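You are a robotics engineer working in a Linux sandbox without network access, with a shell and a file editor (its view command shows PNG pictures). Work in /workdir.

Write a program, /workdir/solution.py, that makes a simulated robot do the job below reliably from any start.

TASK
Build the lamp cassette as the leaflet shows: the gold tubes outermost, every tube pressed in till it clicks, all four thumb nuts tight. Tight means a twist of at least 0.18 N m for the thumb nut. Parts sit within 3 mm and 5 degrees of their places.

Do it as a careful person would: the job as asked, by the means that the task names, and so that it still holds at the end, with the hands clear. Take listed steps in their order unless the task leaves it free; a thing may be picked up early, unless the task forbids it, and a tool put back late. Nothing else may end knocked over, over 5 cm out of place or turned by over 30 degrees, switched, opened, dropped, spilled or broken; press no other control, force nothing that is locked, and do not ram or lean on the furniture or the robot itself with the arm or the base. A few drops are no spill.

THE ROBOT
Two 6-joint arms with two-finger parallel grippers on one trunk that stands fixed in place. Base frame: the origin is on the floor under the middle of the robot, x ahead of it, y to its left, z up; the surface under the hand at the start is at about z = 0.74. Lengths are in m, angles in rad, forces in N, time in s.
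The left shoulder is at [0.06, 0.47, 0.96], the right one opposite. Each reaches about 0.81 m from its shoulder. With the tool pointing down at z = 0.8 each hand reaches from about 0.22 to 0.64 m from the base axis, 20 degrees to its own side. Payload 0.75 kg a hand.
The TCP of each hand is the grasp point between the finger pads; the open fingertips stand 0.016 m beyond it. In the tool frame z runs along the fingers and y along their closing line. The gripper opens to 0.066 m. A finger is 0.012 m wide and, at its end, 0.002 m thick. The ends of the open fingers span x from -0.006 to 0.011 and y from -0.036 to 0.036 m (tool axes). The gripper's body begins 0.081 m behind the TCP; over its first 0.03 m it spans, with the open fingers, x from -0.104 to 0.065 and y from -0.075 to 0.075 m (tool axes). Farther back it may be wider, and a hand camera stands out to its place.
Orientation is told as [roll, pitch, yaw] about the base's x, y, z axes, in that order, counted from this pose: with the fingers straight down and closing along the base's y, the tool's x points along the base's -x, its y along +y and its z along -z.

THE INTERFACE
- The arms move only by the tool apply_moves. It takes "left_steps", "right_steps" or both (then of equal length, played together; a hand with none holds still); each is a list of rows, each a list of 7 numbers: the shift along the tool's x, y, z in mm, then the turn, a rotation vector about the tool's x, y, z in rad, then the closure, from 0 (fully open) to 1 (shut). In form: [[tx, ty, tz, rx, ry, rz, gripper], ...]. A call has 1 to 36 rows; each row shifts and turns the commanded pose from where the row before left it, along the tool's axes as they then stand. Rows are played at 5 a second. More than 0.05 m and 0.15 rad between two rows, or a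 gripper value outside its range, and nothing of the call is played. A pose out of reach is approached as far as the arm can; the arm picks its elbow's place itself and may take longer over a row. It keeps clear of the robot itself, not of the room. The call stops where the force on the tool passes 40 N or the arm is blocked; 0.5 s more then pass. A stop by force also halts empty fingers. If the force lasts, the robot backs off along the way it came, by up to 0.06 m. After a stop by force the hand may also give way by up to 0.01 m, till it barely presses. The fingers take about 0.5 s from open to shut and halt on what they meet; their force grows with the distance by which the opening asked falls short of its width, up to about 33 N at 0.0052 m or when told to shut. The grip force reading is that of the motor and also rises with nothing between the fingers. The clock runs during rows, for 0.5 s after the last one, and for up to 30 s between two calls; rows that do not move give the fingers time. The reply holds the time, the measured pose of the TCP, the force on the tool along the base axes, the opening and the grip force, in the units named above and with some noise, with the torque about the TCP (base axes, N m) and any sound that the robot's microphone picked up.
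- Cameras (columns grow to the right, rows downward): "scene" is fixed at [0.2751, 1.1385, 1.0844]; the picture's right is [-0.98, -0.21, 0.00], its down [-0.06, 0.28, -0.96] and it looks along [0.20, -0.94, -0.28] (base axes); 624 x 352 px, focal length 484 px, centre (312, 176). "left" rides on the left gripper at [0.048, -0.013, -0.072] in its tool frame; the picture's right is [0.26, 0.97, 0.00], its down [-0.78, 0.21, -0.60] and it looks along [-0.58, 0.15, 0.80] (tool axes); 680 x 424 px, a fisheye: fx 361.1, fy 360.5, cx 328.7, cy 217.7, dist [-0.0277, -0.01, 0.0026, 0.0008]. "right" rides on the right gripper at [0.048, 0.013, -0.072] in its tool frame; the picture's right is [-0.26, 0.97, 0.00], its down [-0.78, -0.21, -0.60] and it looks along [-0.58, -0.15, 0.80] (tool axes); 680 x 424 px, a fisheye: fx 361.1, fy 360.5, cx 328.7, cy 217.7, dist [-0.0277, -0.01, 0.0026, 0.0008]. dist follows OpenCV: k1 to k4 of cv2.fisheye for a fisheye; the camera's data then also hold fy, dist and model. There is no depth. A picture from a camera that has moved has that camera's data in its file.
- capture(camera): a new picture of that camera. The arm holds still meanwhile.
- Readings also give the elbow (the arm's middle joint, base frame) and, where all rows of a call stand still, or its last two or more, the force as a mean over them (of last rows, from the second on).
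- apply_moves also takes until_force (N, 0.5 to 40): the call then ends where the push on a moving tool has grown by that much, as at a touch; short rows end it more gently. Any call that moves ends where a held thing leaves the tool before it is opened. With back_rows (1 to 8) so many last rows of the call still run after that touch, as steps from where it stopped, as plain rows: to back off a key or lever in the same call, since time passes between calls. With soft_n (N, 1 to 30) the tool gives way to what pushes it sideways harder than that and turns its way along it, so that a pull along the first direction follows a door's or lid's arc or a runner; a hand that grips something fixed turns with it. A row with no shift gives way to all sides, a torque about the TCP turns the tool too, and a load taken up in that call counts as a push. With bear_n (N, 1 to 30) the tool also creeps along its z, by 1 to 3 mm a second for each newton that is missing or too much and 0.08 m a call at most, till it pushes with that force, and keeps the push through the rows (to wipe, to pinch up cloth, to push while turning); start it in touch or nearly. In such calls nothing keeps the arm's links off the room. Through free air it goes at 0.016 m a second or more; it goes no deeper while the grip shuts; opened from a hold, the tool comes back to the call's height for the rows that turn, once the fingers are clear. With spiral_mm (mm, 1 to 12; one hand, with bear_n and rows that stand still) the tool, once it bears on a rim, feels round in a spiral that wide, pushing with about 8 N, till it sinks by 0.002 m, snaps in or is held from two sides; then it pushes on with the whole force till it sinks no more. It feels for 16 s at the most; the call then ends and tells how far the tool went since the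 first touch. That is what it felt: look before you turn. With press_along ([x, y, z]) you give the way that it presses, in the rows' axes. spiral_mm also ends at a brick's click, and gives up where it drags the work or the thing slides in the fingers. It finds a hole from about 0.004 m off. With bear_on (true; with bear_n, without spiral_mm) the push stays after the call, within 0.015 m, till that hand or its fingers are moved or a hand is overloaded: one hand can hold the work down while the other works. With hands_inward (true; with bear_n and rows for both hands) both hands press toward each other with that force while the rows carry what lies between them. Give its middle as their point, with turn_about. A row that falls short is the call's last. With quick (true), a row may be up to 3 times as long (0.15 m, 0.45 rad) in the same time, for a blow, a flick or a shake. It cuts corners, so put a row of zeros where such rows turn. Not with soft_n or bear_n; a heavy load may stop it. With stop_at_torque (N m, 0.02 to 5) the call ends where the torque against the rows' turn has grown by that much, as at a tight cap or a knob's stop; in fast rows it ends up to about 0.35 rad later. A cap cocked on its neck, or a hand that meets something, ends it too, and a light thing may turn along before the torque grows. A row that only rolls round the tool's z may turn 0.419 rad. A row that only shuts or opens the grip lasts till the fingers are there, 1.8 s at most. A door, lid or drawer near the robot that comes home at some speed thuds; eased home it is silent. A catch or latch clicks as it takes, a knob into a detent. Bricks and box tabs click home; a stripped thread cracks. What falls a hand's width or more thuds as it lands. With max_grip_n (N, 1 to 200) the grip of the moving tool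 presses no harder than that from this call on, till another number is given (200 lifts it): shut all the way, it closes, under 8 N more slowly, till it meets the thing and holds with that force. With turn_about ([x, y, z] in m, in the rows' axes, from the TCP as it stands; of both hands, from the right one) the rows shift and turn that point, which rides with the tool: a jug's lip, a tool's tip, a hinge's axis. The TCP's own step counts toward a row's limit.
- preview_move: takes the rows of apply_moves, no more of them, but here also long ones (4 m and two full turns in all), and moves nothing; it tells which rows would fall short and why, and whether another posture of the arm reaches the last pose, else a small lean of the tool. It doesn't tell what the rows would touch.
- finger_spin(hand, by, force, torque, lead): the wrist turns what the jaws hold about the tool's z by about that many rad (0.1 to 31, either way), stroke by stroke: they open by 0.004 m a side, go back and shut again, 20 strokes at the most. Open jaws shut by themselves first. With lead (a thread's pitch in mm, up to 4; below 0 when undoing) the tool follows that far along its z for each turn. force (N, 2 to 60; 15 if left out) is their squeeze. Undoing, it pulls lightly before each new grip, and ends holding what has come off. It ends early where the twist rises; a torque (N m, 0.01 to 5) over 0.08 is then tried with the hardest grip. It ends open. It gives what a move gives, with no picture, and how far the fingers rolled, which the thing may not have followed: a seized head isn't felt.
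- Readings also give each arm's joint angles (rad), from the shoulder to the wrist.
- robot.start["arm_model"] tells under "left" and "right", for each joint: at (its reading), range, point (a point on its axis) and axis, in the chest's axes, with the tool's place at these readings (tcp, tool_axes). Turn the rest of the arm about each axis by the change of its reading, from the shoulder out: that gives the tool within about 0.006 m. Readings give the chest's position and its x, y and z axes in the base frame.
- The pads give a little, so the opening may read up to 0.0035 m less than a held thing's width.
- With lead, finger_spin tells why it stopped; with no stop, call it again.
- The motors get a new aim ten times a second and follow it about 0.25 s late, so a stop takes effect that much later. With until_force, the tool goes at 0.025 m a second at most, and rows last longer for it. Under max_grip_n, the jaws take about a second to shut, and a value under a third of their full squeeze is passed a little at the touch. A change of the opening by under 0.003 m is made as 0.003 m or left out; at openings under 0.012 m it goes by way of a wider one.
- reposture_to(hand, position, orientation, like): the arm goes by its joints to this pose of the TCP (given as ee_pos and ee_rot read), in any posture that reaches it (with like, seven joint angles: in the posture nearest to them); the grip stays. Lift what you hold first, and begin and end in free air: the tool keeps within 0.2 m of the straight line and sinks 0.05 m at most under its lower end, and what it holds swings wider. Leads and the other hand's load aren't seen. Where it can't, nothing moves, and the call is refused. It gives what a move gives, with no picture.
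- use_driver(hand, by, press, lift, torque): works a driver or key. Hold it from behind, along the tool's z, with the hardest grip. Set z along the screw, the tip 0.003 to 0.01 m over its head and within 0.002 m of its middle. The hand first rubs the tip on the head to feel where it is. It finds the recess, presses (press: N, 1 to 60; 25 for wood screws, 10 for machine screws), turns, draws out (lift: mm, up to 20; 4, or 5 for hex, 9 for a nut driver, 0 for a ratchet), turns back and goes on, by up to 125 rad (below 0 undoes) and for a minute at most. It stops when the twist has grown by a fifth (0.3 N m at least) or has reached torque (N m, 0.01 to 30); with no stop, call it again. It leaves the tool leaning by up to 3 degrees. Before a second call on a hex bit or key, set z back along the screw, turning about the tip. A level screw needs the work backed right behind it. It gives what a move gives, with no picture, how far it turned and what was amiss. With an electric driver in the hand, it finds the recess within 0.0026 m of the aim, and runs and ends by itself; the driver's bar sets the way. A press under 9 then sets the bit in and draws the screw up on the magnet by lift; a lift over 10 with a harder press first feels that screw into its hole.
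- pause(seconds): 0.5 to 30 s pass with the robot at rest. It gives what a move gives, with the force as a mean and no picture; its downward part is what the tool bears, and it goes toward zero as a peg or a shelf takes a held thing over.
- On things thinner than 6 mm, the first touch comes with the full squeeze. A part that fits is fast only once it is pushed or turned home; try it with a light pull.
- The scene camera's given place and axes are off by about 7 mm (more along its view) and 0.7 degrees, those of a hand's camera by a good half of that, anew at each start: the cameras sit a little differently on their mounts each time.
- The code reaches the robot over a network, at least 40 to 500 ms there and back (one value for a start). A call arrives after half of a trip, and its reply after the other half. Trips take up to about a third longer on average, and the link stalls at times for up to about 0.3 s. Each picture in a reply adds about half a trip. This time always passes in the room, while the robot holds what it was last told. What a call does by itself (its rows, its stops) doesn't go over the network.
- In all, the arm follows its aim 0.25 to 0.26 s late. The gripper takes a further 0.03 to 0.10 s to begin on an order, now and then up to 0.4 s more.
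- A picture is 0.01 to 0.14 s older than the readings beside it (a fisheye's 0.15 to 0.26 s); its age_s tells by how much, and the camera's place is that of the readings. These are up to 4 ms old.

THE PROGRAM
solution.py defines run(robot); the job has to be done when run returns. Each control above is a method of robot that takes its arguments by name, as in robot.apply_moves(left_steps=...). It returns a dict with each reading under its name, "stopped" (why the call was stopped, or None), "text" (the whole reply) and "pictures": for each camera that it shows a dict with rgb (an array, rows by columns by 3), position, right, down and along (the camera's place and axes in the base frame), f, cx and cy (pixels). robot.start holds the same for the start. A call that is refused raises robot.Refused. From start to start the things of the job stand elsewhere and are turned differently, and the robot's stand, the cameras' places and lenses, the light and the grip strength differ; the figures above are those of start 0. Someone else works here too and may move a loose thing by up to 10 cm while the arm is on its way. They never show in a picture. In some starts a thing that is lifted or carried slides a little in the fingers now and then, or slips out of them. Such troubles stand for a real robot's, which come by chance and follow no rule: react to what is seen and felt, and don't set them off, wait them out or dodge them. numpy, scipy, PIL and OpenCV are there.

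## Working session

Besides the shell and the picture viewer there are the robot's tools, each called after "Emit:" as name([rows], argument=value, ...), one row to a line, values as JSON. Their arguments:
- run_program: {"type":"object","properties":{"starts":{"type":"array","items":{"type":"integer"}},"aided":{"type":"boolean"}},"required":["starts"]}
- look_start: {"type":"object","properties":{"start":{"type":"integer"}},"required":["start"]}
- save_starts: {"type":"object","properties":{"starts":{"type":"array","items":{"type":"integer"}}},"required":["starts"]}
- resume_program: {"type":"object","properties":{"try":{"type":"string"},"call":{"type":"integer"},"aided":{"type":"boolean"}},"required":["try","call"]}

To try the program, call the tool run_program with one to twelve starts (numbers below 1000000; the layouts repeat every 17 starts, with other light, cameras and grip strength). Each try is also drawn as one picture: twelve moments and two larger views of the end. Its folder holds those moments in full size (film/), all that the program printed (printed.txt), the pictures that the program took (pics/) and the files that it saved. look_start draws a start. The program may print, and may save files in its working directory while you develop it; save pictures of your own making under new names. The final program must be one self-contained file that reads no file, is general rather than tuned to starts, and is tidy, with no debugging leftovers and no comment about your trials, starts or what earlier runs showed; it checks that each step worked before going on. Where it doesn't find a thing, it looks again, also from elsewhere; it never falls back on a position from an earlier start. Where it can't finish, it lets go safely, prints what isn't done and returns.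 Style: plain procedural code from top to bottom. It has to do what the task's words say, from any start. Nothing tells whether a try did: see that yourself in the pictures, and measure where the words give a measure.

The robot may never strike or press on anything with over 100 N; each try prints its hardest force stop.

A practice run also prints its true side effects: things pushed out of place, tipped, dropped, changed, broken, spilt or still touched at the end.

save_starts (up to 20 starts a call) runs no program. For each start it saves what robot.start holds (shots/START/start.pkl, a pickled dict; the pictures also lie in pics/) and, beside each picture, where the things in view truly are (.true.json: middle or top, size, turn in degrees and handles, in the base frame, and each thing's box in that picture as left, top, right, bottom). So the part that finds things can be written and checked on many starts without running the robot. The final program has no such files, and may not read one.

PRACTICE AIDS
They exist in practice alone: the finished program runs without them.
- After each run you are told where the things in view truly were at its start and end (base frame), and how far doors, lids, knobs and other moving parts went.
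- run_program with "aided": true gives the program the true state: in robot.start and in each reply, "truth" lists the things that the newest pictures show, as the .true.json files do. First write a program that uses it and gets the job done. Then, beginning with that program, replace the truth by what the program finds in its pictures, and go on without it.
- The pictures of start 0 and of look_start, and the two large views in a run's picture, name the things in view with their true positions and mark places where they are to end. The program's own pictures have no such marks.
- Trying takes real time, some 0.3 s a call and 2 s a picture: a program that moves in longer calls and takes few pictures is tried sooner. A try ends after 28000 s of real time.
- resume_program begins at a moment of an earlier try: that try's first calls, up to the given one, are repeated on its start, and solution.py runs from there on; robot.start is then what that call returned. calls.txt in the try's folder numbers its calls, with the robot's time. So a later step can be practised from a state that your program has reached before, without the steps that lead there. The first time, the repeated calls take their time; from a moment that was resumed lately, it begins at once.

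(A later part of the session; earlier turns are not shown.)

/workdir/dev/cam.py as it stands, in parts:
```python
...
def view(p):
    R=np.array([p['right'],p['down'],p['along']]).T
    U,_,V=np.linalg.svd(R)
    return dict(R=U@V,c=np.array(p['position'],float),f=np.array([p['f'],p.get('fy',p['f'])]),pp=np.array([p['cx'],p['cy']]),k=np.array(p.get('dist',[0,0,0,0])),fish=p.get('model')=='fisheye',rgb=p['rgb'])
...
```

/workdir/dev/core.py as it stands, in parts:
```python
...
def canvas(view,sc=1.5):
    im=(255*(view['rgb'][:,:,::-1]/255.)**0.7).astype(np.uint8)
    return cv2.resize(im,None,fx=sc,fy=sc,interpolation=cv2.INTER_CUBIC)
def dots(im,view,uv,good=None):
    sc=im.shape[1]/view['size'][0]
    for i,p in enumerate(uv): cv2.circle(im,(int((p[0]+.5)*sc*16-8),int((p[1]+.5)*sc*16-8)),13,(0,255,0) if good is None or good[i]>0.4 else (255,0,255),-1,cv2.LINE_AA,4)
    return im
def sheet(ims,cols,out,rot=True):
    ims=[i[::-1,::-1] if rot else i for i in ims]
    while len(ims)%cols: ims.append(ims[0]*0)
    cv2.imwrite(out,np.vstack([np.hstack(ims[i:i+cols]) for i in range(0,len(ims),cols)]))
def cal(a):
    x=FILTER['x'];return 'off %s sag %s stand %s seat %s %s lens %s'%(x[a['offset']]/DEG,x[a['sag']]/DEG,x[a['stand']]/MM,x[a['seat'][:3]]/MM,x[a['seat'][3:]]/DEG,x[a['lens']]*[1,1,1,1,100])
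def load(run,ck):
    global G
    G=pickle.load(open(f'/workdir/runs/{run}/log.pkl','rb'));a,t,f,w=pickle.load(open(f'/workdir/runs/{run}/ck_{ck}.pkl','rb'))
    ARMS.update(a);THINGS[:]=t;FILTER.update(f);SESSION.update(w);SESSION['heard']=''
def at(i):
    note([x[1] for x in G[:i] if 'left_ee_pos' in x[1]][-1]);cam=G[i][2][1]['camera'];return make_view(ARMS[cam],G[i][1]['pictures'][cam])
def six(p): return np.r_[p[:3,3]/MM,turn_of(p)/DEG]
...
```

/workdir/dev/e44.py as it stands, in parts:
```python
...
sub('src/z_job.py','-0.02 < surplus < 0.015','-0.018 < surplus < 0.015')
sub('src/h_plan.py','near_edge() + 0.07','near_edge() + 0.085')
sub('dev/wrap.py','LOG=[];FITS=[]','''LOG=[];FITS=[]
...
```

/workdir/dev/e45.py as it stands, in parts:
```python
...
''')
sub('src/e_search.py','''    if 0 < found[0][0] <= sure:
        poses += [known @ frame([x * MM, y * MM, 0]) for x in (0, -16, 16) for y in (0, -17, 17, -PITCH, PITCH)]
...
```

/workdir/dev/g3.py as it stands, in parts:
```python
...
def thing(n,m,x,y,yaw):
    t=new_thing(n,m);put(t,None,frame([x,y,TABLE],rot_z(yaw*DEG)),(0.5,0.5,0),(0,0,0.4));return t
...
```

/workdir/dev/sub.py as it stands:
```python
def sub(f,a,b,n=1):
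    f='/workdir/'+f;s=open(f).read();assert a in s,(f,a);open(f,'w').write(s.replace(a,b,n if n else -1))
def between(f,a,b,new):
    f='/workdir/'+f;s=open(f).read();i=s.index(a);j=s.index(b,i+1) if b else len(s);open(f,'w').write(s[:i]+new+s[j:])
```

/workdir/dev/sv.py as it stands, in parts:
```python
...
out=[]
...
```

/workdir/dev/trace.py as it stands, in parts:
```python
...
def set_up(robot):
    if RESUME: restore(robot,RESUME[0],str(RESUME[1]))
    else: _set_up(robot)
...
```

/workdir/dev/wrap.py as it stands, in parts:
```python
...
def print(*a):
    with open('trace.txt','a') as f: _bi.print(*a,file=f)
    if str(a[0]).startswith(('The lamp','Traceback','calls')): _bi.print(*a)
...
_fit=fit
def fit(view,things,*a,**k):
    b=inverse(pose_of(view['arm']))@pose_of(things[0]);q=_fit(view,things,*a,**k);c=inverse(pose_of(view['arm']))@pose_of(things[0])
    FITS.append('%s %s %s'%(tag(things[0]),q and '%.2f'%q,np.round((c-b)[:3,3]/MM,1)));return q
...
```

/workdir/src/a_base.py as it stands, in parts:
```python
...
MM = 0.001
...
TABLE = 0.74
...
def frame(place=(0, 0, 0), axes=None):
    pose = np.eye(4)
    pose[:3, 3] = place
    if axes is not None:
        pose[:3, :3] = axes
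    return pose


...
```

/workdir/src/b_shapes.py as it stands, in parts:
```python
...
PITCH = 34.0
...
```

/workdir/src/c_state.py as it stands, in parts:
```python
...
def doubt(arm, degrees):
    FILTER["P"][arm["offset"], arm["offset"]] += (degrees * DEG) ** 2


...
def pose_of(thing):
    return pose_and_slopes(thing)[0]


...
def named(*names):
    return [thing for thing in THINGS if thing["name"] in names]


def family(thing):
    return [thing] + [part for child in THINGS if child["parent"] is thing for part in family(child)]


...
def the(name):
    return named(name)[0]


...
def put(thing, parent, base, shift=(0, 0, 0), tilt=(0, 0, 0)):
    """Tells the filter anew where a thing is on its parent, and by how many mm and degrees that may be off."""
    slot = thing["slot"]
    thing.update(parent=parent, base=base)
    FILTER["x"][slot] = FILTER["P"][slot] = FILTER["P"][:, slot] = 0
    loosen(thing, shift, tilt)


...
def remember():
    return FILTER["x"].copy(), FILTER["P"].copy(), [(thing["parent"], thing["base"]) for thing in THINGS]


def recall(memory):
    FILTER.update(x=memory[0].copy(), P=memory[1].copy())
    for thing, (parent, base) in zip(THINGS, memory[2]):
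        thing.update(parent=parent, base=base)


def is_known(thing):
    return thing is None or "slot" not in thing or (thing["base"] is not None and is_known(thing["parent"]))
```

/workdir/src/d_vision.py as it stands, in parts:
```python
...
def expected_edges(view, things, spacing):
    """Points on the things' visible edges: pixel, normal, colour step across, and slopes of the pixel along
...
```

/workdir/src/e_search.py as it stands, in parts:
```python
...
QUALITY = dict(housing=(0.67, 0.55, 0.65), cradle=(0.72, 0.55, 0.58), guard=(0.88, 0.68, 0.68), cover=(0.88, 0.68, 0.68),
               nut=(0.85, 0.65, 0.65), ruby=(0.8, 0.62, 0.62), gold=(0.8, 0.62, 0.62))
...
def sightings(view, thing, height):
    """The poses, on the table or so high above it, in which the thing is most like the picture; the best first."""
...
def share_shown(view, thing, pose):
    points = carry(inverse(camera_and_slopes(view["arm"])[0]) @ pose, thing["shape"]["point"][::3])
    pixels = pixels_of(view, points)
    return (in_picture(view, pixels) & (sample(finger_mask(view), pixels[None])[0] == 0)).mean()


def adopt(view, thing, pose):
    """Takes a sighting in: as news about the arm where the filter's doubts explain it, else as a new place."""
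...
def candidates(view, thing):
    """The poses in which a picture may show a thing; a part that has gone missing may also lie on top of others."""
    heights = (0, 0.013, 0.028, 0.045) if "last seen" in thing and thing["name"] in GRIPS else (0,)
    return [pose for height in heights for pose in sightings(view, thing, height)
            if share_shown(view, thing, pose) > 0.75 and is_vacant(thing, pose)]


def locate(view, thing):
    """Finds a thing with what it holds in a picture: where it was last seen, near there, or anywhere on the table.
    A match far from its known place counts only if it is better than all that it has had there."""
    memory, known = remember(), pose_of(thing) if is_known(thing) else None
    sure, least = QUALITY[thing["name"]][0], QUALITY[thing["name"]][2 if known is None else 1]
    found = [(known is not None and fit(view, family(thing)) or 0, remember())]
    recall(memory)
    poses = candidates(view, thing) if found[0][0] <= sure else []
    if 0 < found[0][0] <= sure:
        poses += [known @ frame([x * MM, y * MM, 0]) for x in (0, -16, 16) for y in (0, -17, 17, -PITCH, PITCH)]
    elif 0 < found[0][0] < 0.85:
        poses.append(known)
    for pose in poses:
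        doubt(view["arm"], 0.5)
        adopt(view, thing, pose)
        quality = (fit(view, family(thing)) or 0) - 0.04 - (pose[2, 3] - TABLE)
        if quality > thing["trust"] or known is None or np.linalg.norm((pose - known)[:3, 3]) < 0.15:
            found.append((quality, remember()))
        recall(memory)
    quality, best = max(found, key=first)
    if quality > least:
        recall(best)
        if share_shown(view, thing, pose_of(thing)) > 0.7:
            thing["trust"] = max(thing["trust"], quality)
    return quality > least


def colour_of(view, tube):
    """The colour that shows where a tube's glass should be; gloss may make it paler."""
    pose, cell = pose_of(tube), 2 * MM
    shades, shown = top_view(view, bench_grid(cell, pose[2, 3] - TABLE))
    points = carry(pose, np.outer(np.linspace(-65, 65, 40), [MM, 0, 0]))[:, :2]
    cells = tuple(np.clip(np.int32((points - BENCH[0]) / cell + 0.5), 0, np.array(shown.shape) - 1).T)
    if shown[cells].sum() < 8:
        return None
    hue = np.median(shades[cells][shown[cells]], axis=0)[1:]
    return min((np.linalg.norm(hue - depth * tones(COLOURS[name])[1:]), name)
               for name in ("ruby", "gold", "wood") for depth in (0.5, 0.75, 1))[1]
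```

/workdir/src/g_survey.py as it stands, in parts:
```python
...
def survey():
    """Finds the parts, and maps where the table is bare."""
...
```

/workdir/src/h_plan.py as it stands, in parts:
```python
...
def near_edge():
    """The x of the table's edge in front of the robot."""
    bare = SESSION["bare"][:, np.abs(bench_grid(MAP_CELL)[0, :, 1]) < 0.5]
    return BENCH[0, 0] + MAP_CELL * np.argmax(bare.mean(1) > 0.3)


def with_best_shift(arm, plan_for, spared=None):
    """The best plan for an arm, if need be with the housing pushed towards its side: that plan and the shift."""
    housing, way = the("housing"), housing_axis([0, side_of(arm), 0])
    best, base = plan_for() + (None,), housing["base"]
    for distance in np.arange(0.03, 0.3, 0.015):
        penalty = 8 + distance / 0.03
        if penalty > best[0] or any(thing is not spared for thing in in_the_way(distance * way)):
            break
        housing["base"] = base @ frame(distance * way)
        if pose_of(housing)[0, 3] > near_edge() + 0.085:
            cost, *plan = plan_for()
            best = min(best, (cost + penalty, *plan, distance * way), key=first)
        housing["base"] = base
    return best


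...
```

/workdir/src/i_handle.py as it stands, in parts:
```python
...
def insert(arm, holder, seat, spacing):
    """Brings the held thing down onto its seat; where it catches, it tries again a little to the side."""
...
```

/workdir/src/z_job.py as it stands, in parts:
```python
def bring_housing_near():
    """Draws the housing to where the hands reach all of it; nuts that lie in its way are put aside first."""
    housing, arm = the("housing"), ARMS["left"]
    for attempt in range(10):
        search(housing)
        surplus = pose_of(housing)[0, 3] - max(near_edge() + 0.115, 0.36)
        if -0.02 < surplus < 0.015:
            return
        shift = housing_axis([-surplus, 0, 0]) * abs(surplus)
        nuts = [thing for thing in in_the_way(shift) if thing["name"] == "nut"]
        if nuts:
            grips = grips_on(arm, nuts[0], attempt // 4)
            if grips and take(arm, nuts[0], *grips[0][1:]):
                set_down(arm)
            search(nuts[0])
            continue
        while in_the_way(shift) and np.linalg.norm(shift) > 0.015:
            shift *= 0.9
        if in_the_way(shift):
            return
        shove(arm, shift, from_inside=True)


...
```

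```bash
cd /workdir; grep -n -E "housing0|=====|survey" runs/045_start137/trace.txt | head -50 | cut -c1-420; cat dev/plan.py dev/ov.py
```

```text
3:[0 t=0] ===== survey []
7:   <13> cradle1 0.80 [-0.6  0.9  1.2] | cradle1 0.80 [-0.8  1.   1.3] | cover3 0.97 [1.6 0.7 0.2] | nut7 0.98 [-0.3 -1.2  0.1] | nut8 0.96 [-0. -0. -0.] | nut9 0.94 [-0.1 -0.2 -0. ] | nut10 0.91 [0.1 0.  0.1] | housing0 0.56 [-3.6  4.9  1.2] | housing0 0.33 [ 8.4 -2.4  5.2] | guard2 0.22 [12.7  6.3 14.9] | guard2 0.09 [ -6.8 -14.1  -9.3] | guard2 0.21 [-11.4   2.6  10.6] | guard2 0.06 [14.5 13.4  4.4] | guard2 0.14
8:   <16> cradle1 0.84 [0.1 0.  0.5] | cradle1 0.84 [ 0.1 -0.   0.3] | cover3 0.97 [0.3 0.4 0.1] | nut7 0.96 [-0.1 -0.6  0.1] | nut8 0.95 [ 0.1 -0.8  0.1] | nut9 0.94 [-0.1 -0.2  0. ] | nut10 0.91 [ 0.6 -0.1  0.2] | housing0 0.49 [-2.3  0.8  1.7] | housing0 0.48 [2.9 2.2 3.9] | housing0 0.21 [-12.5  -9.1  -1.5] | housing0 0.15 [ -3.5   5.6 -10.4] | guard2 0.80 [-4.9  0.7 -0.5] | guard2 0.36 [-1.4 -2.1 -3.4] | guard2 
16:   <42> cradle1 0.76 [ 1.3  0.8 -6.6] | cradle1 0.76 [ 1.3  1.3 -6.6] | cover3 1.00 [ 1.6 -1.9  2.1] | housing0 0.05 [-3.1  3.8 -8.8] | housing0 0.05 [ -4.8   5.2 -11. ] | housing0 0.07 [-3.1  7.7 -3.7] | housing0 0.07 [-4.   9.7 -5. ]
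19:   <51> cradle1 0.84 [0.4 0.7 0.5] | cradle1 0.84 [0.4 0.8 0.5] | cover3 0.98 [-0.   1.   0.1] | nut7 0.94 [ 0.  -0.8 -0. ] | nut8 0.96 [ 0.3 -0.5 -0. ] | nut9 0.98 [ 0.1  0.1 -0. ] | nut10 0.99 [ 0.1 -0.2 -0. ] | housing0 0.58 [-6.8  2.2 -0.9] | housing0 0.31 [-3.3  2.6  0.9] | housing0 0.29 [-1.6  5.6  6.7]
20:   <54> cradle1 0.75 [-0.1 -0.2  0.1] | cradle1 0.75 [-0.1 -0.3  0.1] | guard2 0.89 [1.5 1.6 1.5] | cover3 0.97 [-0.1  0.7  0.2] | cover5 0.97 [-0.1  0.2 -0. ] | nut7 0.98 [-0.4 -0.4 -0.1] | nut8 0.98 [-0.5 -0.3 -0.1] | nut9 0.98 [-0.3 -0.1 -0. ] | nut10 0.98 [ 0.2 -0.4 -0. ] | housing0 0.52 [1.2 1.3 2.1] | housing0 0.19 [19.1  1.8  6.8] | housing0 0.52 [2.2 4.  1.9]
28:   <80> cover3 0.96 [ 0.5 -2.8 -2.3] | housing0 0.09 [-3.4  6.4 -7.1] | housing0 0.08 [-5.3  7.8 -8.9]
31:   <89> cradle1 0.91 [ 0.1 -0.8 -0.4] | nut8 0.92 [-0.3  2.7  0.1] | nut10 1.00 [0.1 1.5 0.1] | housing0 0.36 [-0.2  1.9  1.9]
32:   <92> cradle1 0.84 [0.5 0.3 0.3] | cradle1 0.85 [0.5 0.7 0.6] | guard2 0.91 [ 1.1 -0.2  1.1] | cover5 0.94 [ 0.2 -0.3  0.1] | nut8 0.98 [-0.5 -0.8 -0. ] | nut10 0.95 [-0.2 -0.7 -0.2] | housing0 0.14 [-5.7  8.2  1.9]
42:   <127> cradle1 0.79 [0.2 0.4 0.4] | cradle1 0.79 [-0.   0.5  0.5] | nut7 0.99 [-0.   0.3 -0. ] | nut8 0.97 [0. 0. 0.] | nut9 0.98 [-0.   0.2 -0. ] | nut10 0.95 [0.3 0.5 0.2] | housing0 0.54 [ 3.2 -1.3  1.9]
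43:   <130> guard2 0.78 [-0.3 -1.3 -0.6] | guard2 0.20 [-15.1   3.   -0.3] | guard2 0.19 [ 3.6 -5.1  1.2] | guard2 0.17 [-8.5 13.8  0.1] | guard2 0.12 [ 8.7  8.9 17.1] | guard2 0.48 [-12.   -4.7   1.7] | guard2 0.25 [  4.5   1.6 -25.6] | guard2 0.09 [-2.6 -8.8  5.3] | guard2 0.79 [-0.3 -1.3 -0.6] | guard2 0.79 [-4.   6.6 -9.2] | guard2 0.79 [ 3.1 -9.2  8. ] | guard2 0.78 [ -7.8  14.5 -17.6] | guard2 0.74 [  6.8 -16.8
49:[152 t=217] survey ['housing0 0.00', 'cradle1 0.92', 'guard2 0.99', 'cover3 1.00', 'cover5 1.00', 'nut7 1.00', 'nut8 1.00', 'nut9 1.00', 'nut10 1.00']
51:[152 t=217] ===== bring_housing_near []
52:   <156> cover3 0.99 [-0.4 -1.6 -0.4] | nut7 1.00 [-2.2  0.8  0.6] | nut8 0.98 [-0.8 -0.2 -0.1] | nut9 0.95 [-0.7  0.5 -0. ] | housing0 0.04 [ -2.7   2.7 -11.3]
55:   <165> cradle1 0.81 [0.6 0.1 0. ] | cradle1 0.81 [ 1.1 -0.  -0.4] | cover3 0.96 [-0.4  0.4  0. ] | nut7 0.98 [ 0.2 -0.3 -0. ] | nut8 0.95 [-0.1 -0.2 -0. ] | nut9 0.95 [-0.2 -0.1 -0. ] | nut10 0.91 [0.3 0.2 0.1] | housing0 0.92 [21.6 -9.7  6.2] | housing0 0.33 [4.1 0.2 2.9] | housing0 0.40 [-14.9  17.3  13.6] | housing0 0.21 [-2.7  9.2 19.7] | housing0 0.18 [ 5.2  1.5 -3.4]
63:   <196> housing0 0.84 [-6.9 -3.5  7.3] | housing0 0.84 [-7.  -3.5  7.4]
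65:   <205> housing0 0.77 [5.9 3.2 2.6] | housing0 0.77 [5.8 3.2 2.5]
67:   <213> housing0 0.90 [-0.6 -5.  -0.1] | cradle1 0.76 [-3.4  0.4 -1.9] | cradle1 0.76 [-3.1 -0.2 -3.2] | guard2 0.89 [-2.7  1.  -1.1] | cover3 0.98 [1.2 0.4 0.3] | cover5 0.95 [-0.3 -0.5 -0.3] | nut7 0.97 [-0.5  0.2 -0.1] | nut8 0.99 [-0.2  0.2 -0.1] | nut9 0.97 [-0.1  0.3 -0. ] | nut10 0.96 [-2.5 -0.7 -0.3]
70:[213 t=314] ===== sort_tubes []
74:[216 t=318] ===== install ['ruby', 'housing0']
80:   <234> ruby11 0.92 [ 0.  -0.  -0.4] | ruby11 0.91 [-0.4 -0.1 -0.9] | housing0 0.82 [ 0.6 -0.5  0.8] | housing0 0.82 [ 0.6 -0.4  0.9]
82:   <238> ruby11 0.84 [-0.  -0.  -0.1] | ruby11 0.87 [-0.6 -0.1 -0.3] | housing0 0.75 [ 0.9 -0.1 -0.3] | housing0 0.75 [ 0.9 -0.1 -0.4]
84:   <242> ruby11 0.86 [-0.  0. -0.] | ruby11 0.91 [-0.4  0.1  0. ] | housing0 0.65 [ 0.  -0.1  0.4]
86:   <246> ruby11 0.89 [-0. -0. -0.] | ruby11 0.90 [-0.5  0.   0. ] | housing0 0.69 [ 0.1  0.1 -0. ]
89:   <255> ruby11 0.88 [-0.   0.1  0.1] | ruby11 0.89 [-0.6  0.1  0.4] | housing0 0.74 [ 0.1  0.  -0.8]
92:   <266> ruby11 0.91 [-0.1  0.1  0. ] | ruby11 0.91 [-1.1  0.2  0.5] | housing0 0.70 [0.4 0.3 0.4]
95:   <272> housing0 0.81 [-1.2 -0.3  0.3] | ruby11 0.97 [-0.5  0.   0.1] | ruby11 0.93 [-2.2  0.3  2.5] | ruby11 0.97 [-0.5  0.   0.1]
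98:[272 t=372] ===== install ['ruby', 'housing0']
104:   <290> ruby13 0.85 [ 0. -0.  0.] | ruby13 0.83 [ 0.4 -0.   0. ] | housing0 0.81 [ 0.9 -0.9 -0. ] | housing0 0.81 [ 0.9 -0.9 -0. ]
106:   <294> ruby13 0.85 [ 0.  -0.  -0.4] | ruby13 0.91 [-1.1 -0.3 -1.8] | housing0 0.79 [ 0.5 -0.6  0.7] | housing0 0.79 [ 0.5 -0.6  0.7]
108:   <298> ruby13 0.87 [ 0.   0.  -0.3] | ruby13 0.92 [-0.8 -0.2 -1.4] | housing0 0.79 [-0.5  0.3 -0.8]
110:   <302> ruby13 0.90 [ 0.  -0.  -0.2] | ruby13 0.92 [-0.8 -0.2 -1.1] | housing0 0.81 [0.1 0.1 0. ]
113:   <311> ruby13 0.89 [-0.   0.  -0.1] | ruby13 0.90 [-1.2 -0.  -0.5] | housing0 0.81 [-0.4  0.3  0.2]
116:   <322> ruby13 0.88 [-0.   0.1  0.1] | ruby13 0.90 [-1.4  0.  -0.4] | housing0 0.79 [ 0.1 -0.1 -0.2]
119:   <329> housing0 0.80 [-0.2 -0.4 -0.1] | ruby13 0.98 [-0.5  0.   0. ] | ruby13 0.93 [-2.2  0.3  2.3] | ruby13 0.98 [-0.5  0.   0. ]
122:[329 t=427] ===== install ['ruby', 'housing0']
128:   <349> ruby14 0.89 [-0.  -0.  -0.1] | ruby14 0.93 [-0.9 -0.  -0.3] | housing0 0.87 [ 0.9 -0.7  0.4]
130:   <353> ruby14 0.90 [-0.  -0.  -0.4] | ruby14 0.93 [-0.9 -0.1 -1. ] | housing0 0.82 [0.1 0.2 0.2] | housing0 0.82 [0.3 0.2 0.3]
132:   <357> ruby14 0.91 [-0.   0.  -0.2] | ruby14 0.93 [-0.7 -0.  -0.6] | housing0 0.81 [ 0.1  0.2 -0.1]
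134:   <359> ruby14 0.90 [-0.  0. -0.] | ruby14 0.94 [-0.7 -0.  -0.4] | housing0 0.81 [-0.1 -0.  -0. ]
137:   <368> ruby14 0.88 [-0.   0.1  0.1] | ruby14 0.91 [-0.9  0.1  0.1] | housing0 0.79 [ 0.2 -0.2 -0.1]
140:   <379> ruby14 0.90 [-0.1  0.1  0.1] | ruby14 0.92 [-1.1  0.1  0.3] | housing0 0.77 [-0.4  0.4  0. ]
143:   <386> housing0 0.84 [-0.2 -0.3  0.1] | ruby14 0.98 [-0.7  0.   0. ] | ruby14 0.96 [-1.9  0.3  2.5] | ruby14 0.98 [-0.7  0.   0. ]
146:[386 t=482] ===== install ['ruby', 'housing0']
152:   <404> ruby16 0.84 [-0.1  0.   0.8] | ruby16 0.83 [-0.3  0.1  2. ] | housing0 0.90 [ 3.2 -2.6  2.3]
154:   <408> ruby16 0.83 [ 0.   0.  -0.1] | ruby16 0.84 [ 0.1 -0.  -0.4] | housing0 0.84 [0.  0.1 0.2] | housing0 0.84 [0.1 0.1 0.3]
156:   <412> ruby16 0.83 [ 0. -0. -0.] | ruby16 0.84 [ 0.1 -0.  -0.2] | housing0 0.82 [ 0.1  0.3 -0.1]
158:   <416> ruby16 0.84 [ 0. -0. -0.] | ruby16 0.85 [ 0.1 -0.  -0.2] | housing0 0.82 [-0.2 -0.2  0.2]
161:   <425> ruby16 0.83 [-0.   0.1  0.1] | ruby16 0.83 [0.  0.1 0.4] | housing0 0.77 [-0.2  0.1 -0.3]
164:   <436> ruby16 0.85 [-0.1  0.1  0.1] | ruby16 0.84 [-0.1  0.2  0.7] | housing0 0.76 [-0.3  0.3  0.3]
# dry run of the planner on the true layouts
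exec(open('/workdir/dev/core.py').read());exec(open('/workdir/src/z_job.py').read())
sys.path.insert(0,'dev');import map as M
class R: pass
def shove(arm,shift,from_inside=False):
    H=the('housing');H['base']=H['base']@frame(shift);print('[shove %s %.0f -> %s]'%(arm['name'][0],np.linalg.norm(shift)/MM,pose_of(H)[:2,3]),end=' ')
def take(arm,thing,grip,width):
    put(thing,arm,inverse(grip));arm.update({'load':thing,'held width':width,'width':width});arm['g']=grip;return True
def set_down(arm):
    th=arm['load'];g=free_place(arm,th);put(th,None,g);arm['load']=None;print('[aside %s]'%g[:2,3],end=' ')
def place(arm,holder,seat,sp):
    th=arm['load'];put(th,holder,seat);th['home']=True;arm['load']=None;return True
_pp=plan_part
def plan_part(name,holder,seat,f):
    p=_pp(name,holder,seat,f);name=name[0]['name']
    if len(p)>1 and p[1] is not None: print('%s%s:%.0f/%d/%d'%(name[0],p[4]['name'][0].upper(),p[0],round(np.degrees(np.arcsin(p[1][2,0]))*-1),p[2]/MM),end=' ')
    return p
def still_holds(arm): return arm['load'] is not None
def tighten(arm,nut): print('T%s:%.0f'%(arm['name'][0].upper(),plan_twist(nut)[0]),end=' ');return True
def survey(): pass
def sort_tubes():
    for t,c in zip(named('tube'),['ruby']*4+['gold']*2): t['name']=c
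for s in map(int,sys.argv[1:]):
    r=R();r.start=pickle.load(open(f'shots/{s}/start.pkl','rb'));set_up(r);FILTER['x'][:]=0;T=M.things(s);t0=time.time()
    for t in T:
        for th in THINGS:
            if th['base'] is None and th['name'] in t['name']: put(th,None,lying(th,t['centre'],t['yaw']*DEG));break
    for th in THINGS: th['trust']=1
    edge=min(t['centre'][0] for t in T if 'nut' in t['name'])-0.04;g=bench_grid(MAP_CELL)
    SESSION['bare']=(g[...,0]>edge)&(g[...,1]<0.7)&(g[...,1]>-0.6)
    print(s,end=': ')
    try: build()
    except RuntimeError as e: print('FAIL',e,end='')
    print(' %.0fs'%(time.time()-t0),flush=True)
# ov.py run out idx... : overlay the logged estimates on logged pictures
exec(open('/workdir/dev/core.py').read())
run,out=sys.argv[1:3];idx=[int(a) for a in sys.argv[3:]]
G=pickle.load(open(f'runs/{run}/log.pkl','rb'));S,a,t=pickle.load(open(f'runs/{run}/snap.pkl','rb'));ims=[];ARMS.update(a)
for i in idx:
    i=max(k for k in S if k<=i);e=G[i];cam=e[2][1]['camera'];arm=ARMS[cam];s=S[i];arm['width']=s['width'][cam];n=len(s['x']);FILTER.update(x=s['x'].copy(),P=np.eye(n)*1e-9)
    v=make_view(arm,e[1]['pictures'][cam]);FILTER['x']=s['x'].copy();THINGS[:]=t
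    for th,(n,p) in zip(THINGS,s['T']): th.update(parent=None,base=p);FILTER['x'][th['slot']]=0
    im=canvas(v,float(os.environ.get('SC',1.25)))
    for th in THINGS:
        if os.environ.get('RAW') or th['base'] is None: continue
        try: px,nr,st,sl=expected_edges(v,[th],5)
        except Exception: continue
        if len(px): pl,sc=edge_candidates(v,px,nr,st,4);dots(im,v,px,agreement(pl,sc,np.zeros(len(px)),1.0).max(1))
    im=im[::-1,::-1].copy();cv2.putText(im,str(i),(5,20),0,0.7,(0,255,255),2);ims.append(im)
sheet(ims,min(len(ims),int(os.environ.get('COLS',2))),out,False)
```

```bash
cd /workdir; cat dev/sv.py; cat > /tmp/h.py <<'E'
exec(open('/workdir/dev/core.py').read())
load('045_start137',2);ims=[]
for i in (13,16,51,165):
    v=at(i);H=the('housing');ps=sightings(v,H,0);print(i,[(six(p)[[0,1,5]].round(0),round(share_shown(v,H,p),2)) for p in ps])
    im=canvas(v,1.0)
    if ps:
        put(H,None,ps[0]);px=expected_edges(v,[H],5)[0];dots(im,v,px);put(H,None,None)
    ims.append(im)
sheet(ims,2,'v/h137.png')
E
python3 /tmp/h.py
```

```text
# sv.py variant: replay the logged surveys; prints the worst position error (mm) per run and the edge
exec(open('/workdir/dev/core.py').read())
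var=sys.argv[1]
if 'n' in var:
    def nudged(pose, slopes, slot):
        change = FILTER["x"][slot]
        slopes[:, slot] += twists(pose)
        return pose @ frame(change[:3], turn(change[3:])), slopes
park=follow=way_to=lambda *a:None
class R: pass
out=[]
for run in sorted(glob.glob('runs/04[34]*')):
    G=pickle.load(open(run+'/log.pkl','rb'));r=R();r.start=G[0][1];set_up(r)
    P=[i for i,e in enumerate(G) if i and e[1].get('pictures')][:12];order=P[:6]+(P[6:][::-1] if 'r' in var else P[6:]);it=iter(order)
    def look(arm): return at(next(it))
    ROUNDS=ROUNDS[:1];survey();T={}
    for i in P:
        for t in G[i][1]['truth']: T[tuple(t['centre'])]=t
    e=[min(np.linalg.norm(np.subtract(t['centre'],pose_of(th)[:3,3])[:2]) for t in T.values() if th['name'] in t['name'])/MM for th in named(*QUALITY) if is_known(th)]
    out.append(max(e));print('%s:%.0f%s/%.0f'%(run[-3:],max(e),'?'*(9-len(e)),near_edge()*1000),end=' ',flush=True)
print('\n',var,'mean',np.mean(out))
13 [(array([560.,  85.,  80.]), np.float64(0.88)), (array([660.,  75.,  85.]), np.float64(1.0))]
16 [(array([500.,  90.,  85.]), np.float64(1.0)), (array([605.,  80.,  85.]), np.float64(1.0)), (array([510.,  80.,  -5.]), np.float64(1.0)), (array([610.,  65.,  40.]), np.float64(1.0))]
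51 [(array([560.,  90.,  80.]), np.float64(0.8)), (array([665.,  80., -90.]), np.float64(0.99)), (array([545., 100.,  -5.]), np.float64(0.78)), (array([460., 100.,  80.]), np.float64(0.62))]
165 [(array([560.,  85.,  80.]), np.float64(0.92)), (array([660.,  75.,  85.]), np.float64(1.0)), (array([530.,  85.,   5.]), np.float64(0.85)), (array([555., 105., -55.]), np.float64(1.0)), (array([650.,  65.,   5.]), np.float64(1.0))]
```

View /workdir/v/h137.png

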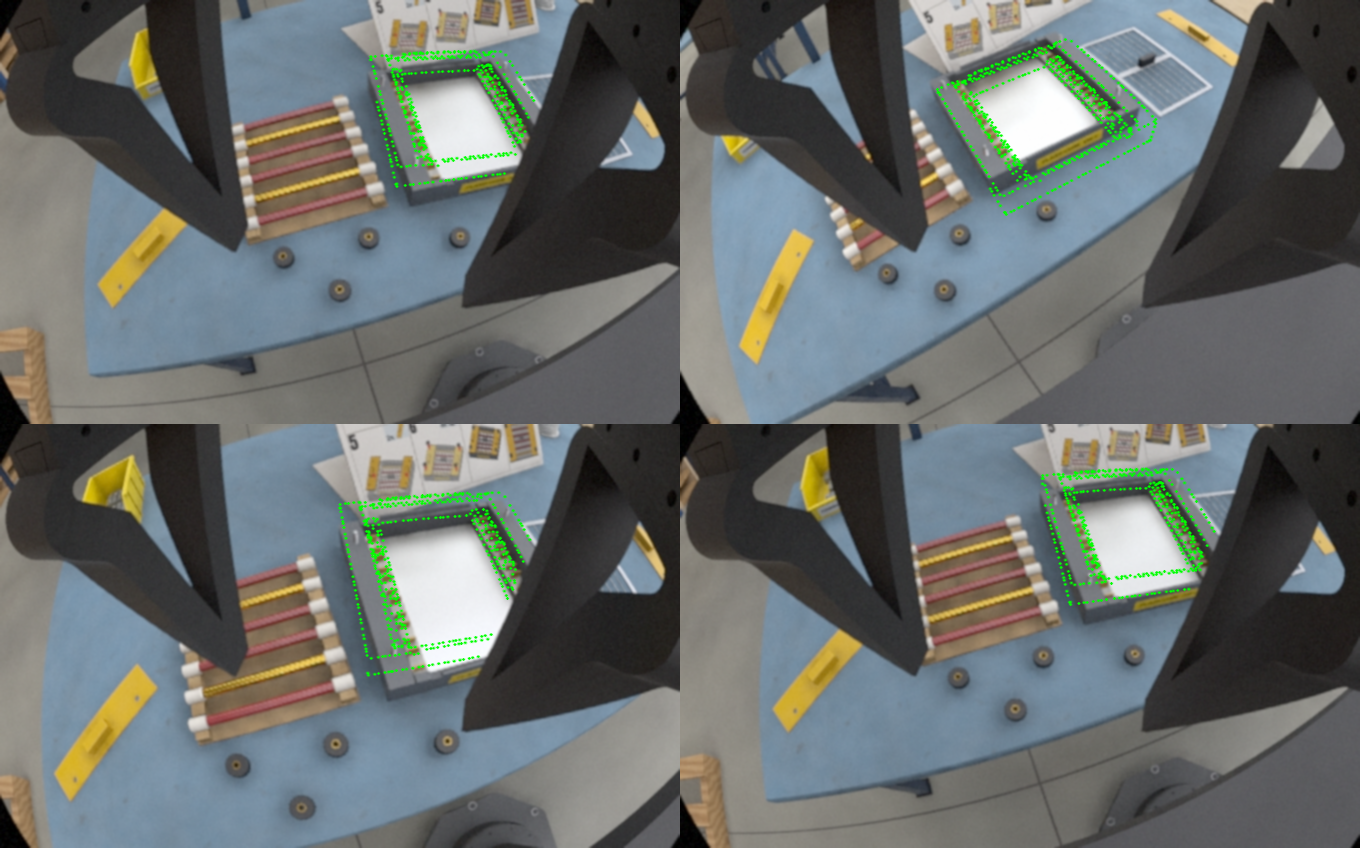

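```bash
cd /workdir; cat > dev/e46.py <<'E'
import sys; sys.path.insert(0,'/workdir/dev')
from sub import *
between('src/e_search.py','def locate','def colour_of','''def neighbours(pose):
    """Poses close by, for a fit that may have caught on the wrong one of a row of like edges."""
    return [pose @ frame([x * MM, y * MM, 0]) for x in (0, -16, 16) for y in (0, -17, 17, -PITCH, PITCH)]


def locate(view, thing):
    """Finds a thing with what it holds in a picture: where it was last seen, near there, or anywhere on the table.
    A match far from its known place counts only if it is better than all that it has had there."""
    memory, known = remember(), pose_of(thing) if is_known(thing) else None
    sure, least = QUALITY[thing["name"]][0], QUALITY[thing["name"]][2 if known is None else 1]
    direct = known is not None and fit(view, family(thing)) or 0
    found = [(direct, known, remember())]
    recall(memory)

    def best_with(poses):
        for pose in poses:
            doubt(view["arm"], 0.5)
            adopt(view, thing, pose)
            quality = (fit(view, family(thing)) or 0) - 0.04 - (pose[2, 3] - TABLE)
            if quality > thing["trust"] or known is None or np.linalg.norm((pose - known)[:3, 3]) < 0.15:
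                found.append((quality, pose_of(thing), remember()))
            recall(memory)
        return max(found, key=first)

    if direct > sure:
        quality, pose, best = best_with([known] if direct < 0.85 else [])
    else:
        quality, pose, best = best_with(candidates(view, thing) + (neighbours(known) if direct else []))
    if thing["period"] and 0.4 < quality <= least:
        quality, pose, best = best_with(neighbours(pose))
    if quality > least:
        recall(best)
        if share_shown(view, thing, pose_of(thing)) > 0.7:
            thing["trust"] = max(thing["trust"], quality)
    return quality > least


''')
sub('src/z_job.py','near_edge() + 0.115','near_edge() + 0.125')
sub('src/h_plan.py','near_edge() + 0.085','near_edge() + 0.095')
E
python3 dev/e46.py; sed -i "s#runs/04\[34\]\*#runs/04[45]*#" dev/sv.py; (time python3 dev/sv.py o) > /tmp/sv46.txt 2>&1 &
cd /workdir; awk '/===== install/{n++} n>=1 && n<=2' runs/045_start139/trace.txt | grep -v "^   <" | cut -c1-250 | head -70
```

```text
[63 t=118] ===== install ['ruby', 'housing0']
[63 t=118] plan_part cost 0.1 left ruby13 lean -0 width 11 shift None
[77 t=138] take ruby13 True width 10.6 in hand [ 0.31  0.14  0.4  -0.14 -0.42  0.06]
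[81 t=145] inspect_seat True err [-1.38  0.01 84.01 -0.77  1.63  0.15]
[85 t=149] inspect_seat True err [-0.58  0.41 52.84 -0.06  0.37 -0.03]
[89 t=153] inspect_seat True err [-0.3  -0.32 30.48 -0.    0.1   0.05]
[91 t=155] inspect_seat True err [-0.47 -0.53 29.71  0.1   0.13  0.05]
[98 t=163] sink from err [-0.47 -0.13 26.85 -0.08 -0.09 -0.01] dz [-1.6 -2.1 -3.7 -6.3 -8.8] dxy [0.5 0.7 0.9] to err [ 0.51 -0.34 18.09 -0.22 -0.3   0.16]
[100 t=164] inspect_seat True err [ 1.4   0.26 17.14  0.38  4.4   0.14]
[100 t=164] is_tipped TIPPED
[100 t=164] place ruby13 False (array([-1.1 ,  0.27, 17.08,  0.38,  4.4 ]), ([0.313, 0.099, 0.784], -89.0, 12))
[104 t=170] inspect_seat True err [-1.23  0.07 81.43 -0.13  0.37 -0.02]
[108 t=174] inspect_seat True err [ 0.73  0.64 52.88 -0.13  0.28  0.14]
[112 t=178] inspect_seat True err [-0.4   0.33 31.58  0.15 -0.12 -0.2 ]
[114 t=180] inspect_seat True err [-0.94  0.12 30.94  0.17 -0.11 -0.24]
[121 t=188] sink from err [ 0.87 -0.52 27.06  0.21 -0.09 -0.21] dz [ -2.4  -3.3  -5.4  -7.9 -10.3] dxy [0.6 0.6 0.6] to err [ 0.47 -0.5  16.72  0.17 -0.13  0.02]
[123 t=189] inspect_seat True err [-0.06 -0.29 16.13  0.32 -0.07 -0.08]
[132 t=199] sink from err [-0.06 -0.29 16.13  0.32 -0.07 -0.08] dz [ -0.4  -2.4  -3.6  -6.4  -9.3 -11.2 -13.8 -15.7 -15.8] dxy [0.8 0.7 0.6] to err [ 0.85 -0.39  0.36  0.33 -0.45 -0.16]
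[134 t=200] inspect_seat True err [ 1.    0.02 -0.02  0.6   0.05 -0.27]
   [135 t=202 apply_moves] heard: snap
[140 t=208] place ruby13 True (array([ 1.09,  0.04, -0.01, -0.  , -0.  ]), ([0.313, 0.097, 0.768], -89.0, 11))
[140 t=208] checkpoint 5
[140 t=208] ===== install ['ruby', 'housing0']
[140 t=208] plan_part cost 0.1 left ruby14 lean -0 width 11 shift None
[154 t=227] take ruby14 True width 10.6 in hand [ 0.26 -0.02  0.13 -0.06 -0.96  0.2 ]
[158 t=234] inspect_seat True err [-0.46 -1.22 83.62 -0.39  1.59  0.59]
[162 t=238] inspect_seat True err [ 0.22  0.6  52.55  0.16  0.47  0.03]
[166 t=242] inspect_seat True err [-0.56  0.51 31.24  0.21  0.07  0.11]
[168 t=244] inspect_seat True err [-0.67  0.31 30.55  0.25  0.16  0.13]
[175 t=252] sink from err [-0.31  0.48 26.45 -0.18 -0.1  -0.03] dz [-1.5 -2.2 -3.2 -6.2 -9. ] dxy [0.3 0.2 0.5] to err [ 0.29  0.58 17.49 -0.21 -0.41 -0.04]
[177 t=253] inspect_seat True err [ 0.75  0.55 16.05  0.21  3.74 -0.06]
[177 t=253] is_tipped TIPPED
[177 t=253] place ruby14 False (array([-1.75,  0.55, 16.01,  0.21,  3.74]), ([0.347, 0.099, 0.784], -89.0, 11))
[181 t=259] inspect_seat True err [ 0.57 -0.03 82.18 -0.18  0.51  0.04]
[185 t=263] inspect_seat True err [ 0.6  -0.04 52.56  0.5   0.49 -0.15]
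[189 t=267] inspect_seat True err [ 0.74  0.46 31.28  0.29  0.3   0.06]
[191 t=269] inspect_seat True err [ 0.81  0.24 30.56  0.46  0.38  0.09]
[198 t=277] sink from err [-0.27  0.41 26.76 -0.01  0.19  0.  ] dz [-1.4 -2.  -3.4 -5.5 -8. ] dxy [0.3 0.4 1.1] to err [ 0.96  0.47 18.83  0.03 -0.24  0.05]
[200 t=278] inspect_seat True err [ 1.53  0.59 17.49  0.58  3.47 -0.15]
[200 t=278] is_tipped TIPPED
[200 t=278] place ruby14 False (array([-0.96,  0.6 , 17.26,  0.58,  3.47]), ([0.347, 0.1, 0.786], -89.0, 11))
[204 t=283] inspect_seat True err [ 0.72  0.6  82.22 -0.08  0.7   0.04]
[208 t=287] inspect_seat True err [-0.34 -0.08 52.26  0.27  0.21 -0.2 ]
[212 t=292] inspect_seat True err [-0.96 -0.37 31.13  0.04  0.15  0.21]
[214 t=294] inspect_seat True err [-0.91 -0.46 30.79  0.28  0.25  0.21]
[221 t=302] sink from err [ 0.19  0.42 27.44 -0.02  0.05  0.26] dz [-2.6 -3.1 -3.9 -5.6 -8. ] dxy [0.1 0.1 0.5] to err [ 1.2   0.57 19.42  0.02 -0.26  0.32]
[223 t=303] inspect_seat True err [ 2.38  0.7  18.19  0.47  2.82  0.31]
[223 t=303] is_tipped TIPPED
[223 t=303] place ruby14 False (array([-0.08,  0.67, 17.76,  0.47,  2.82]), ([0.347, 0.099, 0.786], -88.0, 8))
[227 t=308] inspect_seat True err [-1.3   0.6  82.03 -0.11 -0.03  0.22]
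[231 t=312] inspect_seat True err [-0.53 -0.03 52.33 -0.09  0.07 -0.24]
[235 t=317] inspect_seat True err [-1.29 -0.07 31.89 -0.01  0.14  0.14]
[237 t=319] inspect_seat True err [-2.17 -0.31 31.42  0.01  0.11  0.1 ]
[244 t=327] sink from err [-0.33  0.6  27.04  0.09 -0.04 -0.18] dz [ -2.4  -4.7  -6.1  -8.3 -10.6] dxy [0.7 0.9 0.9] to err [-0.74  0.12 16.45 -0.29 -0.08 -0.15]
[246 t=328] inspect_seat True err [-0.95  0.2  15.93 -0.32 -0.06  0.07]
[255 t=338] sink from err [-0.95  0.2  15.93 -0.32 -0.06  0.07] dz [ -1.3  -2.7  -4.2  -6.9  -9.  -12.1 -13.9 -16.  -16. ] dxy [0.1 0.3 0.5] to err [ 0.16  0.15 -0.07 -0.16 -0.48 -0.15]
[257 t=339] inspect_seat True err [ 0.67  0.28 -0.38  0.13 -0.4  -0.15]
   [259 t=342 apply_moves] heard: snap
[264 t=348] place ruby14 True (array([ 0.55,  0.  , -0.01, -0.  , -0.  ]), ([0.347, 0.098, 0.768], -89.0, 7))
[264 t=348] checkpoint 6
```

```bash
cd /workdir; cat > /tmp/tw.py <<'E'
import re,glob
for run in sorted(glob.glob('/workdir/runs/045*')):
    T=open(run+'/trace.txt').read().split('===== tighten_nut')[1:];out=[]
    for b in T:
        v=[float(x) for x in re.findall(r'twists_on ([-\d.]+)',b)];out.append('/'.join('%.2f'%x for x in v))
    print(run[-3:],' | '.join(out))
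E
python3 /tmp/tw.py; awk '/===== tighten_nut/{n++} n==1' runs/045_start139/trace.txt | grep -v "^   <" | cut -c1-250 | head -30; cat /tmp/sv46.txt
```

```text
134 0.05/0.11/0.26/0.32/0.47 | 0.01/0.27/0.43 | 0.03/0.33 | -0.01/0.17/0.29
135 0.01/0.20/0.52 | 0.05/0.24/0.33/0.31/0.26/0.49 | -0.00/0.21/0.23/0.18/0.23/0.15/0.46 | 0.05/0.22/0.41
136 -0.01/0.17/0.24/0.39 | 0.02/0.23/0.18/0.36 | 0.05/0.25/0.54 | 0.03/0.26/0.22/0.41
137 0.02/0.29/0.43 | 0.03/0.23/0.24/0.16/0.36 | 0.05/0.28/0.36 | 0.01/0.25/0.16/0.42
138 0.04/0.40 | 0.04/0.19/0.47 | 0.02/0.29/0.38 | 0.02/0.17/0.32
139 0.02/0.26/0.15/0.19/0.42 | 0.03/0.27/0.36 | 0.06/0.28/0.32/0.18/0.38 | 0.01/0.37
140 -0.00/0.19/0.19/0.30 | 0.05/0.29/0.34 | -0.03/0.33 | -0.00/0.12/0.21/0.33
141 0.05/0.31/0.18/0.45 | -0.01/0.30 | 0.06/0.17/0.27/0.39 | -0.00/0.14/0.27/0.40
142 -0.06/0.28 | 0.04/0.17/0.27/0.21/0.34 | 0.05/0.43 | 0.03/0.42
143 0.00/0.16/0.09/0.24/0.36 | 0.00/0.19/0.13/0.36 | 0.01/0.27/0.49 | 0.01/0.17/0.51
144 0.03/0.27/0.07/0.46 | 0.03/0.34 | 0.01/0.45 | 0.01/0.24/0.20/0.50
145 -0.03/0.22/0.30 | 0.01/0.20/0.52 | 0.02/0.21/0.27/0.45 | 0.01/0.34
[937 t=1228] ===== tighten_nut ['nut8']
[937 t=1228] plan_twist cost 0.0 None left
   [1003 t=1349 apply_moves] stopped in row 3 (left hand): the torque grew by the amount asked; the commanded pose is now the measured one
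[1014 t=1361] twists_on 0.024 q -2.45
[1018 t=1365] twists_on 0.263 q -2.32
[1021 t=1368] twists_on 0.150 q -2.16
[1024 t=1371] twists_on 0.194 q -2.03
[1027 t=1374] twists_on 0.424 q -1.89
[1029 t=1377] tighten True (array([13.12, 80.34,  2.33]), ([0.286, 0.157, 0.797], 108.0, 0))
[1029 t=1377] checkpoint 18
```

```bash
sleep 420; cat /tmp/sv46.txt
```

```text
117:7/175 119:13/250 120:14/290 122:8/255 123:6/300 127:10/195 128:10/245 129:10/295 130:5/250 131:8/295 132:50/225 133:5/300 134:7/190 135:7/200 136:11/255 137:13/295 138:4/200 139:12/255 140:8/285 141:4/205 142:7/245 143:11/205 144:8/195 145:12/245 
 o mean 10.408880947015966

real	6m18.172s
user	10m45.116s
sys	0m3.915s
```

```bash
cd /workdir; cat > dev/sv1.py <<'E'
# sv1.py run seeds... : replay one survey verbosely
exec(open('/workdir/dev/core.py').read());exec(open('/workdir/src/z_job.py').read())
park=follow=way_to=lambda *a:None
class R: pass
run=sys.argv[1];V=os.environ.get('V')
G=pickle.load(open('runs/'+run+'/log.pkl','rb'))
P=[i for i,e in enumerate(G) if i and e[1].get('pictures')][:12];T={}
for i in P:
    for t in G[i][1]['truth']: T[tuple(t['centre'])]=t
def err(th): 
    t=min([t for t in T.values() if th['name'] in t['name']],key=lambda t:np.linalg.norm(np.subtract(t['centre'],pose_of(th)[:3,3])[:2]));return ((pose_of(th)[:3,3]-t['centre'])[:2]/MM).round(0)
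_lo=look_out;_fit=fit;F=[]
def fit(v,th,*a):
    q=_fit(v,th,*a);F.append('%s %s'%(th[0]['name'],q and round(q,2)));return q
def look_out(arm,tool):
    F.clear();v=_lo(arm,tool)
    if V: print(arm['name'],' '.join(F)[:400],'\n    ',cal(arm),'\n    ',' '.join('%s%s'%(th['name'],err(th)) for th in named(*QUALITY) if is_known(th)))
    return v
ROUNDS=ROUNDS[:1]
for seed in map(int,sys.argv[2:]):
    RANDOM=np.random.default_rng(seed);r=R();r.start=G[0][1];set_up(r);it=iter(P)
    def look(arm): return at(next(it))
    survey();print(seed,'worst %.0f edge %.3f'%(max(np.linalg.norm(err(th)) for th in named(*QUALITY) if is_known(th)),near_edge()),flush=True)
E
export OMP_NUM_THREADS=1 OPENBLAS_NUM_THREADS=1; python3 dev/sv1.py 044_start132 0 1 2 3 4 5 & python3 dev/sv1.py 044_start132 6 7 8 9 10 11; wait
```

```text
0 worst 8 edge 0.260
6 worst 6 edge 0.255
7 worst 8 edge 0.255
1 worst 49 edge 0.225
8 worst 49 edge 0.225
2 worst 6 edge 0.250
9 worst 7 edge 0.255
3 worst 48 edge 0.225
10 worst 6 edge 0.255
4 worst 49 edge 0.225
11 worst 50 edge 0.225
5 worst 8 edge 0.255
```

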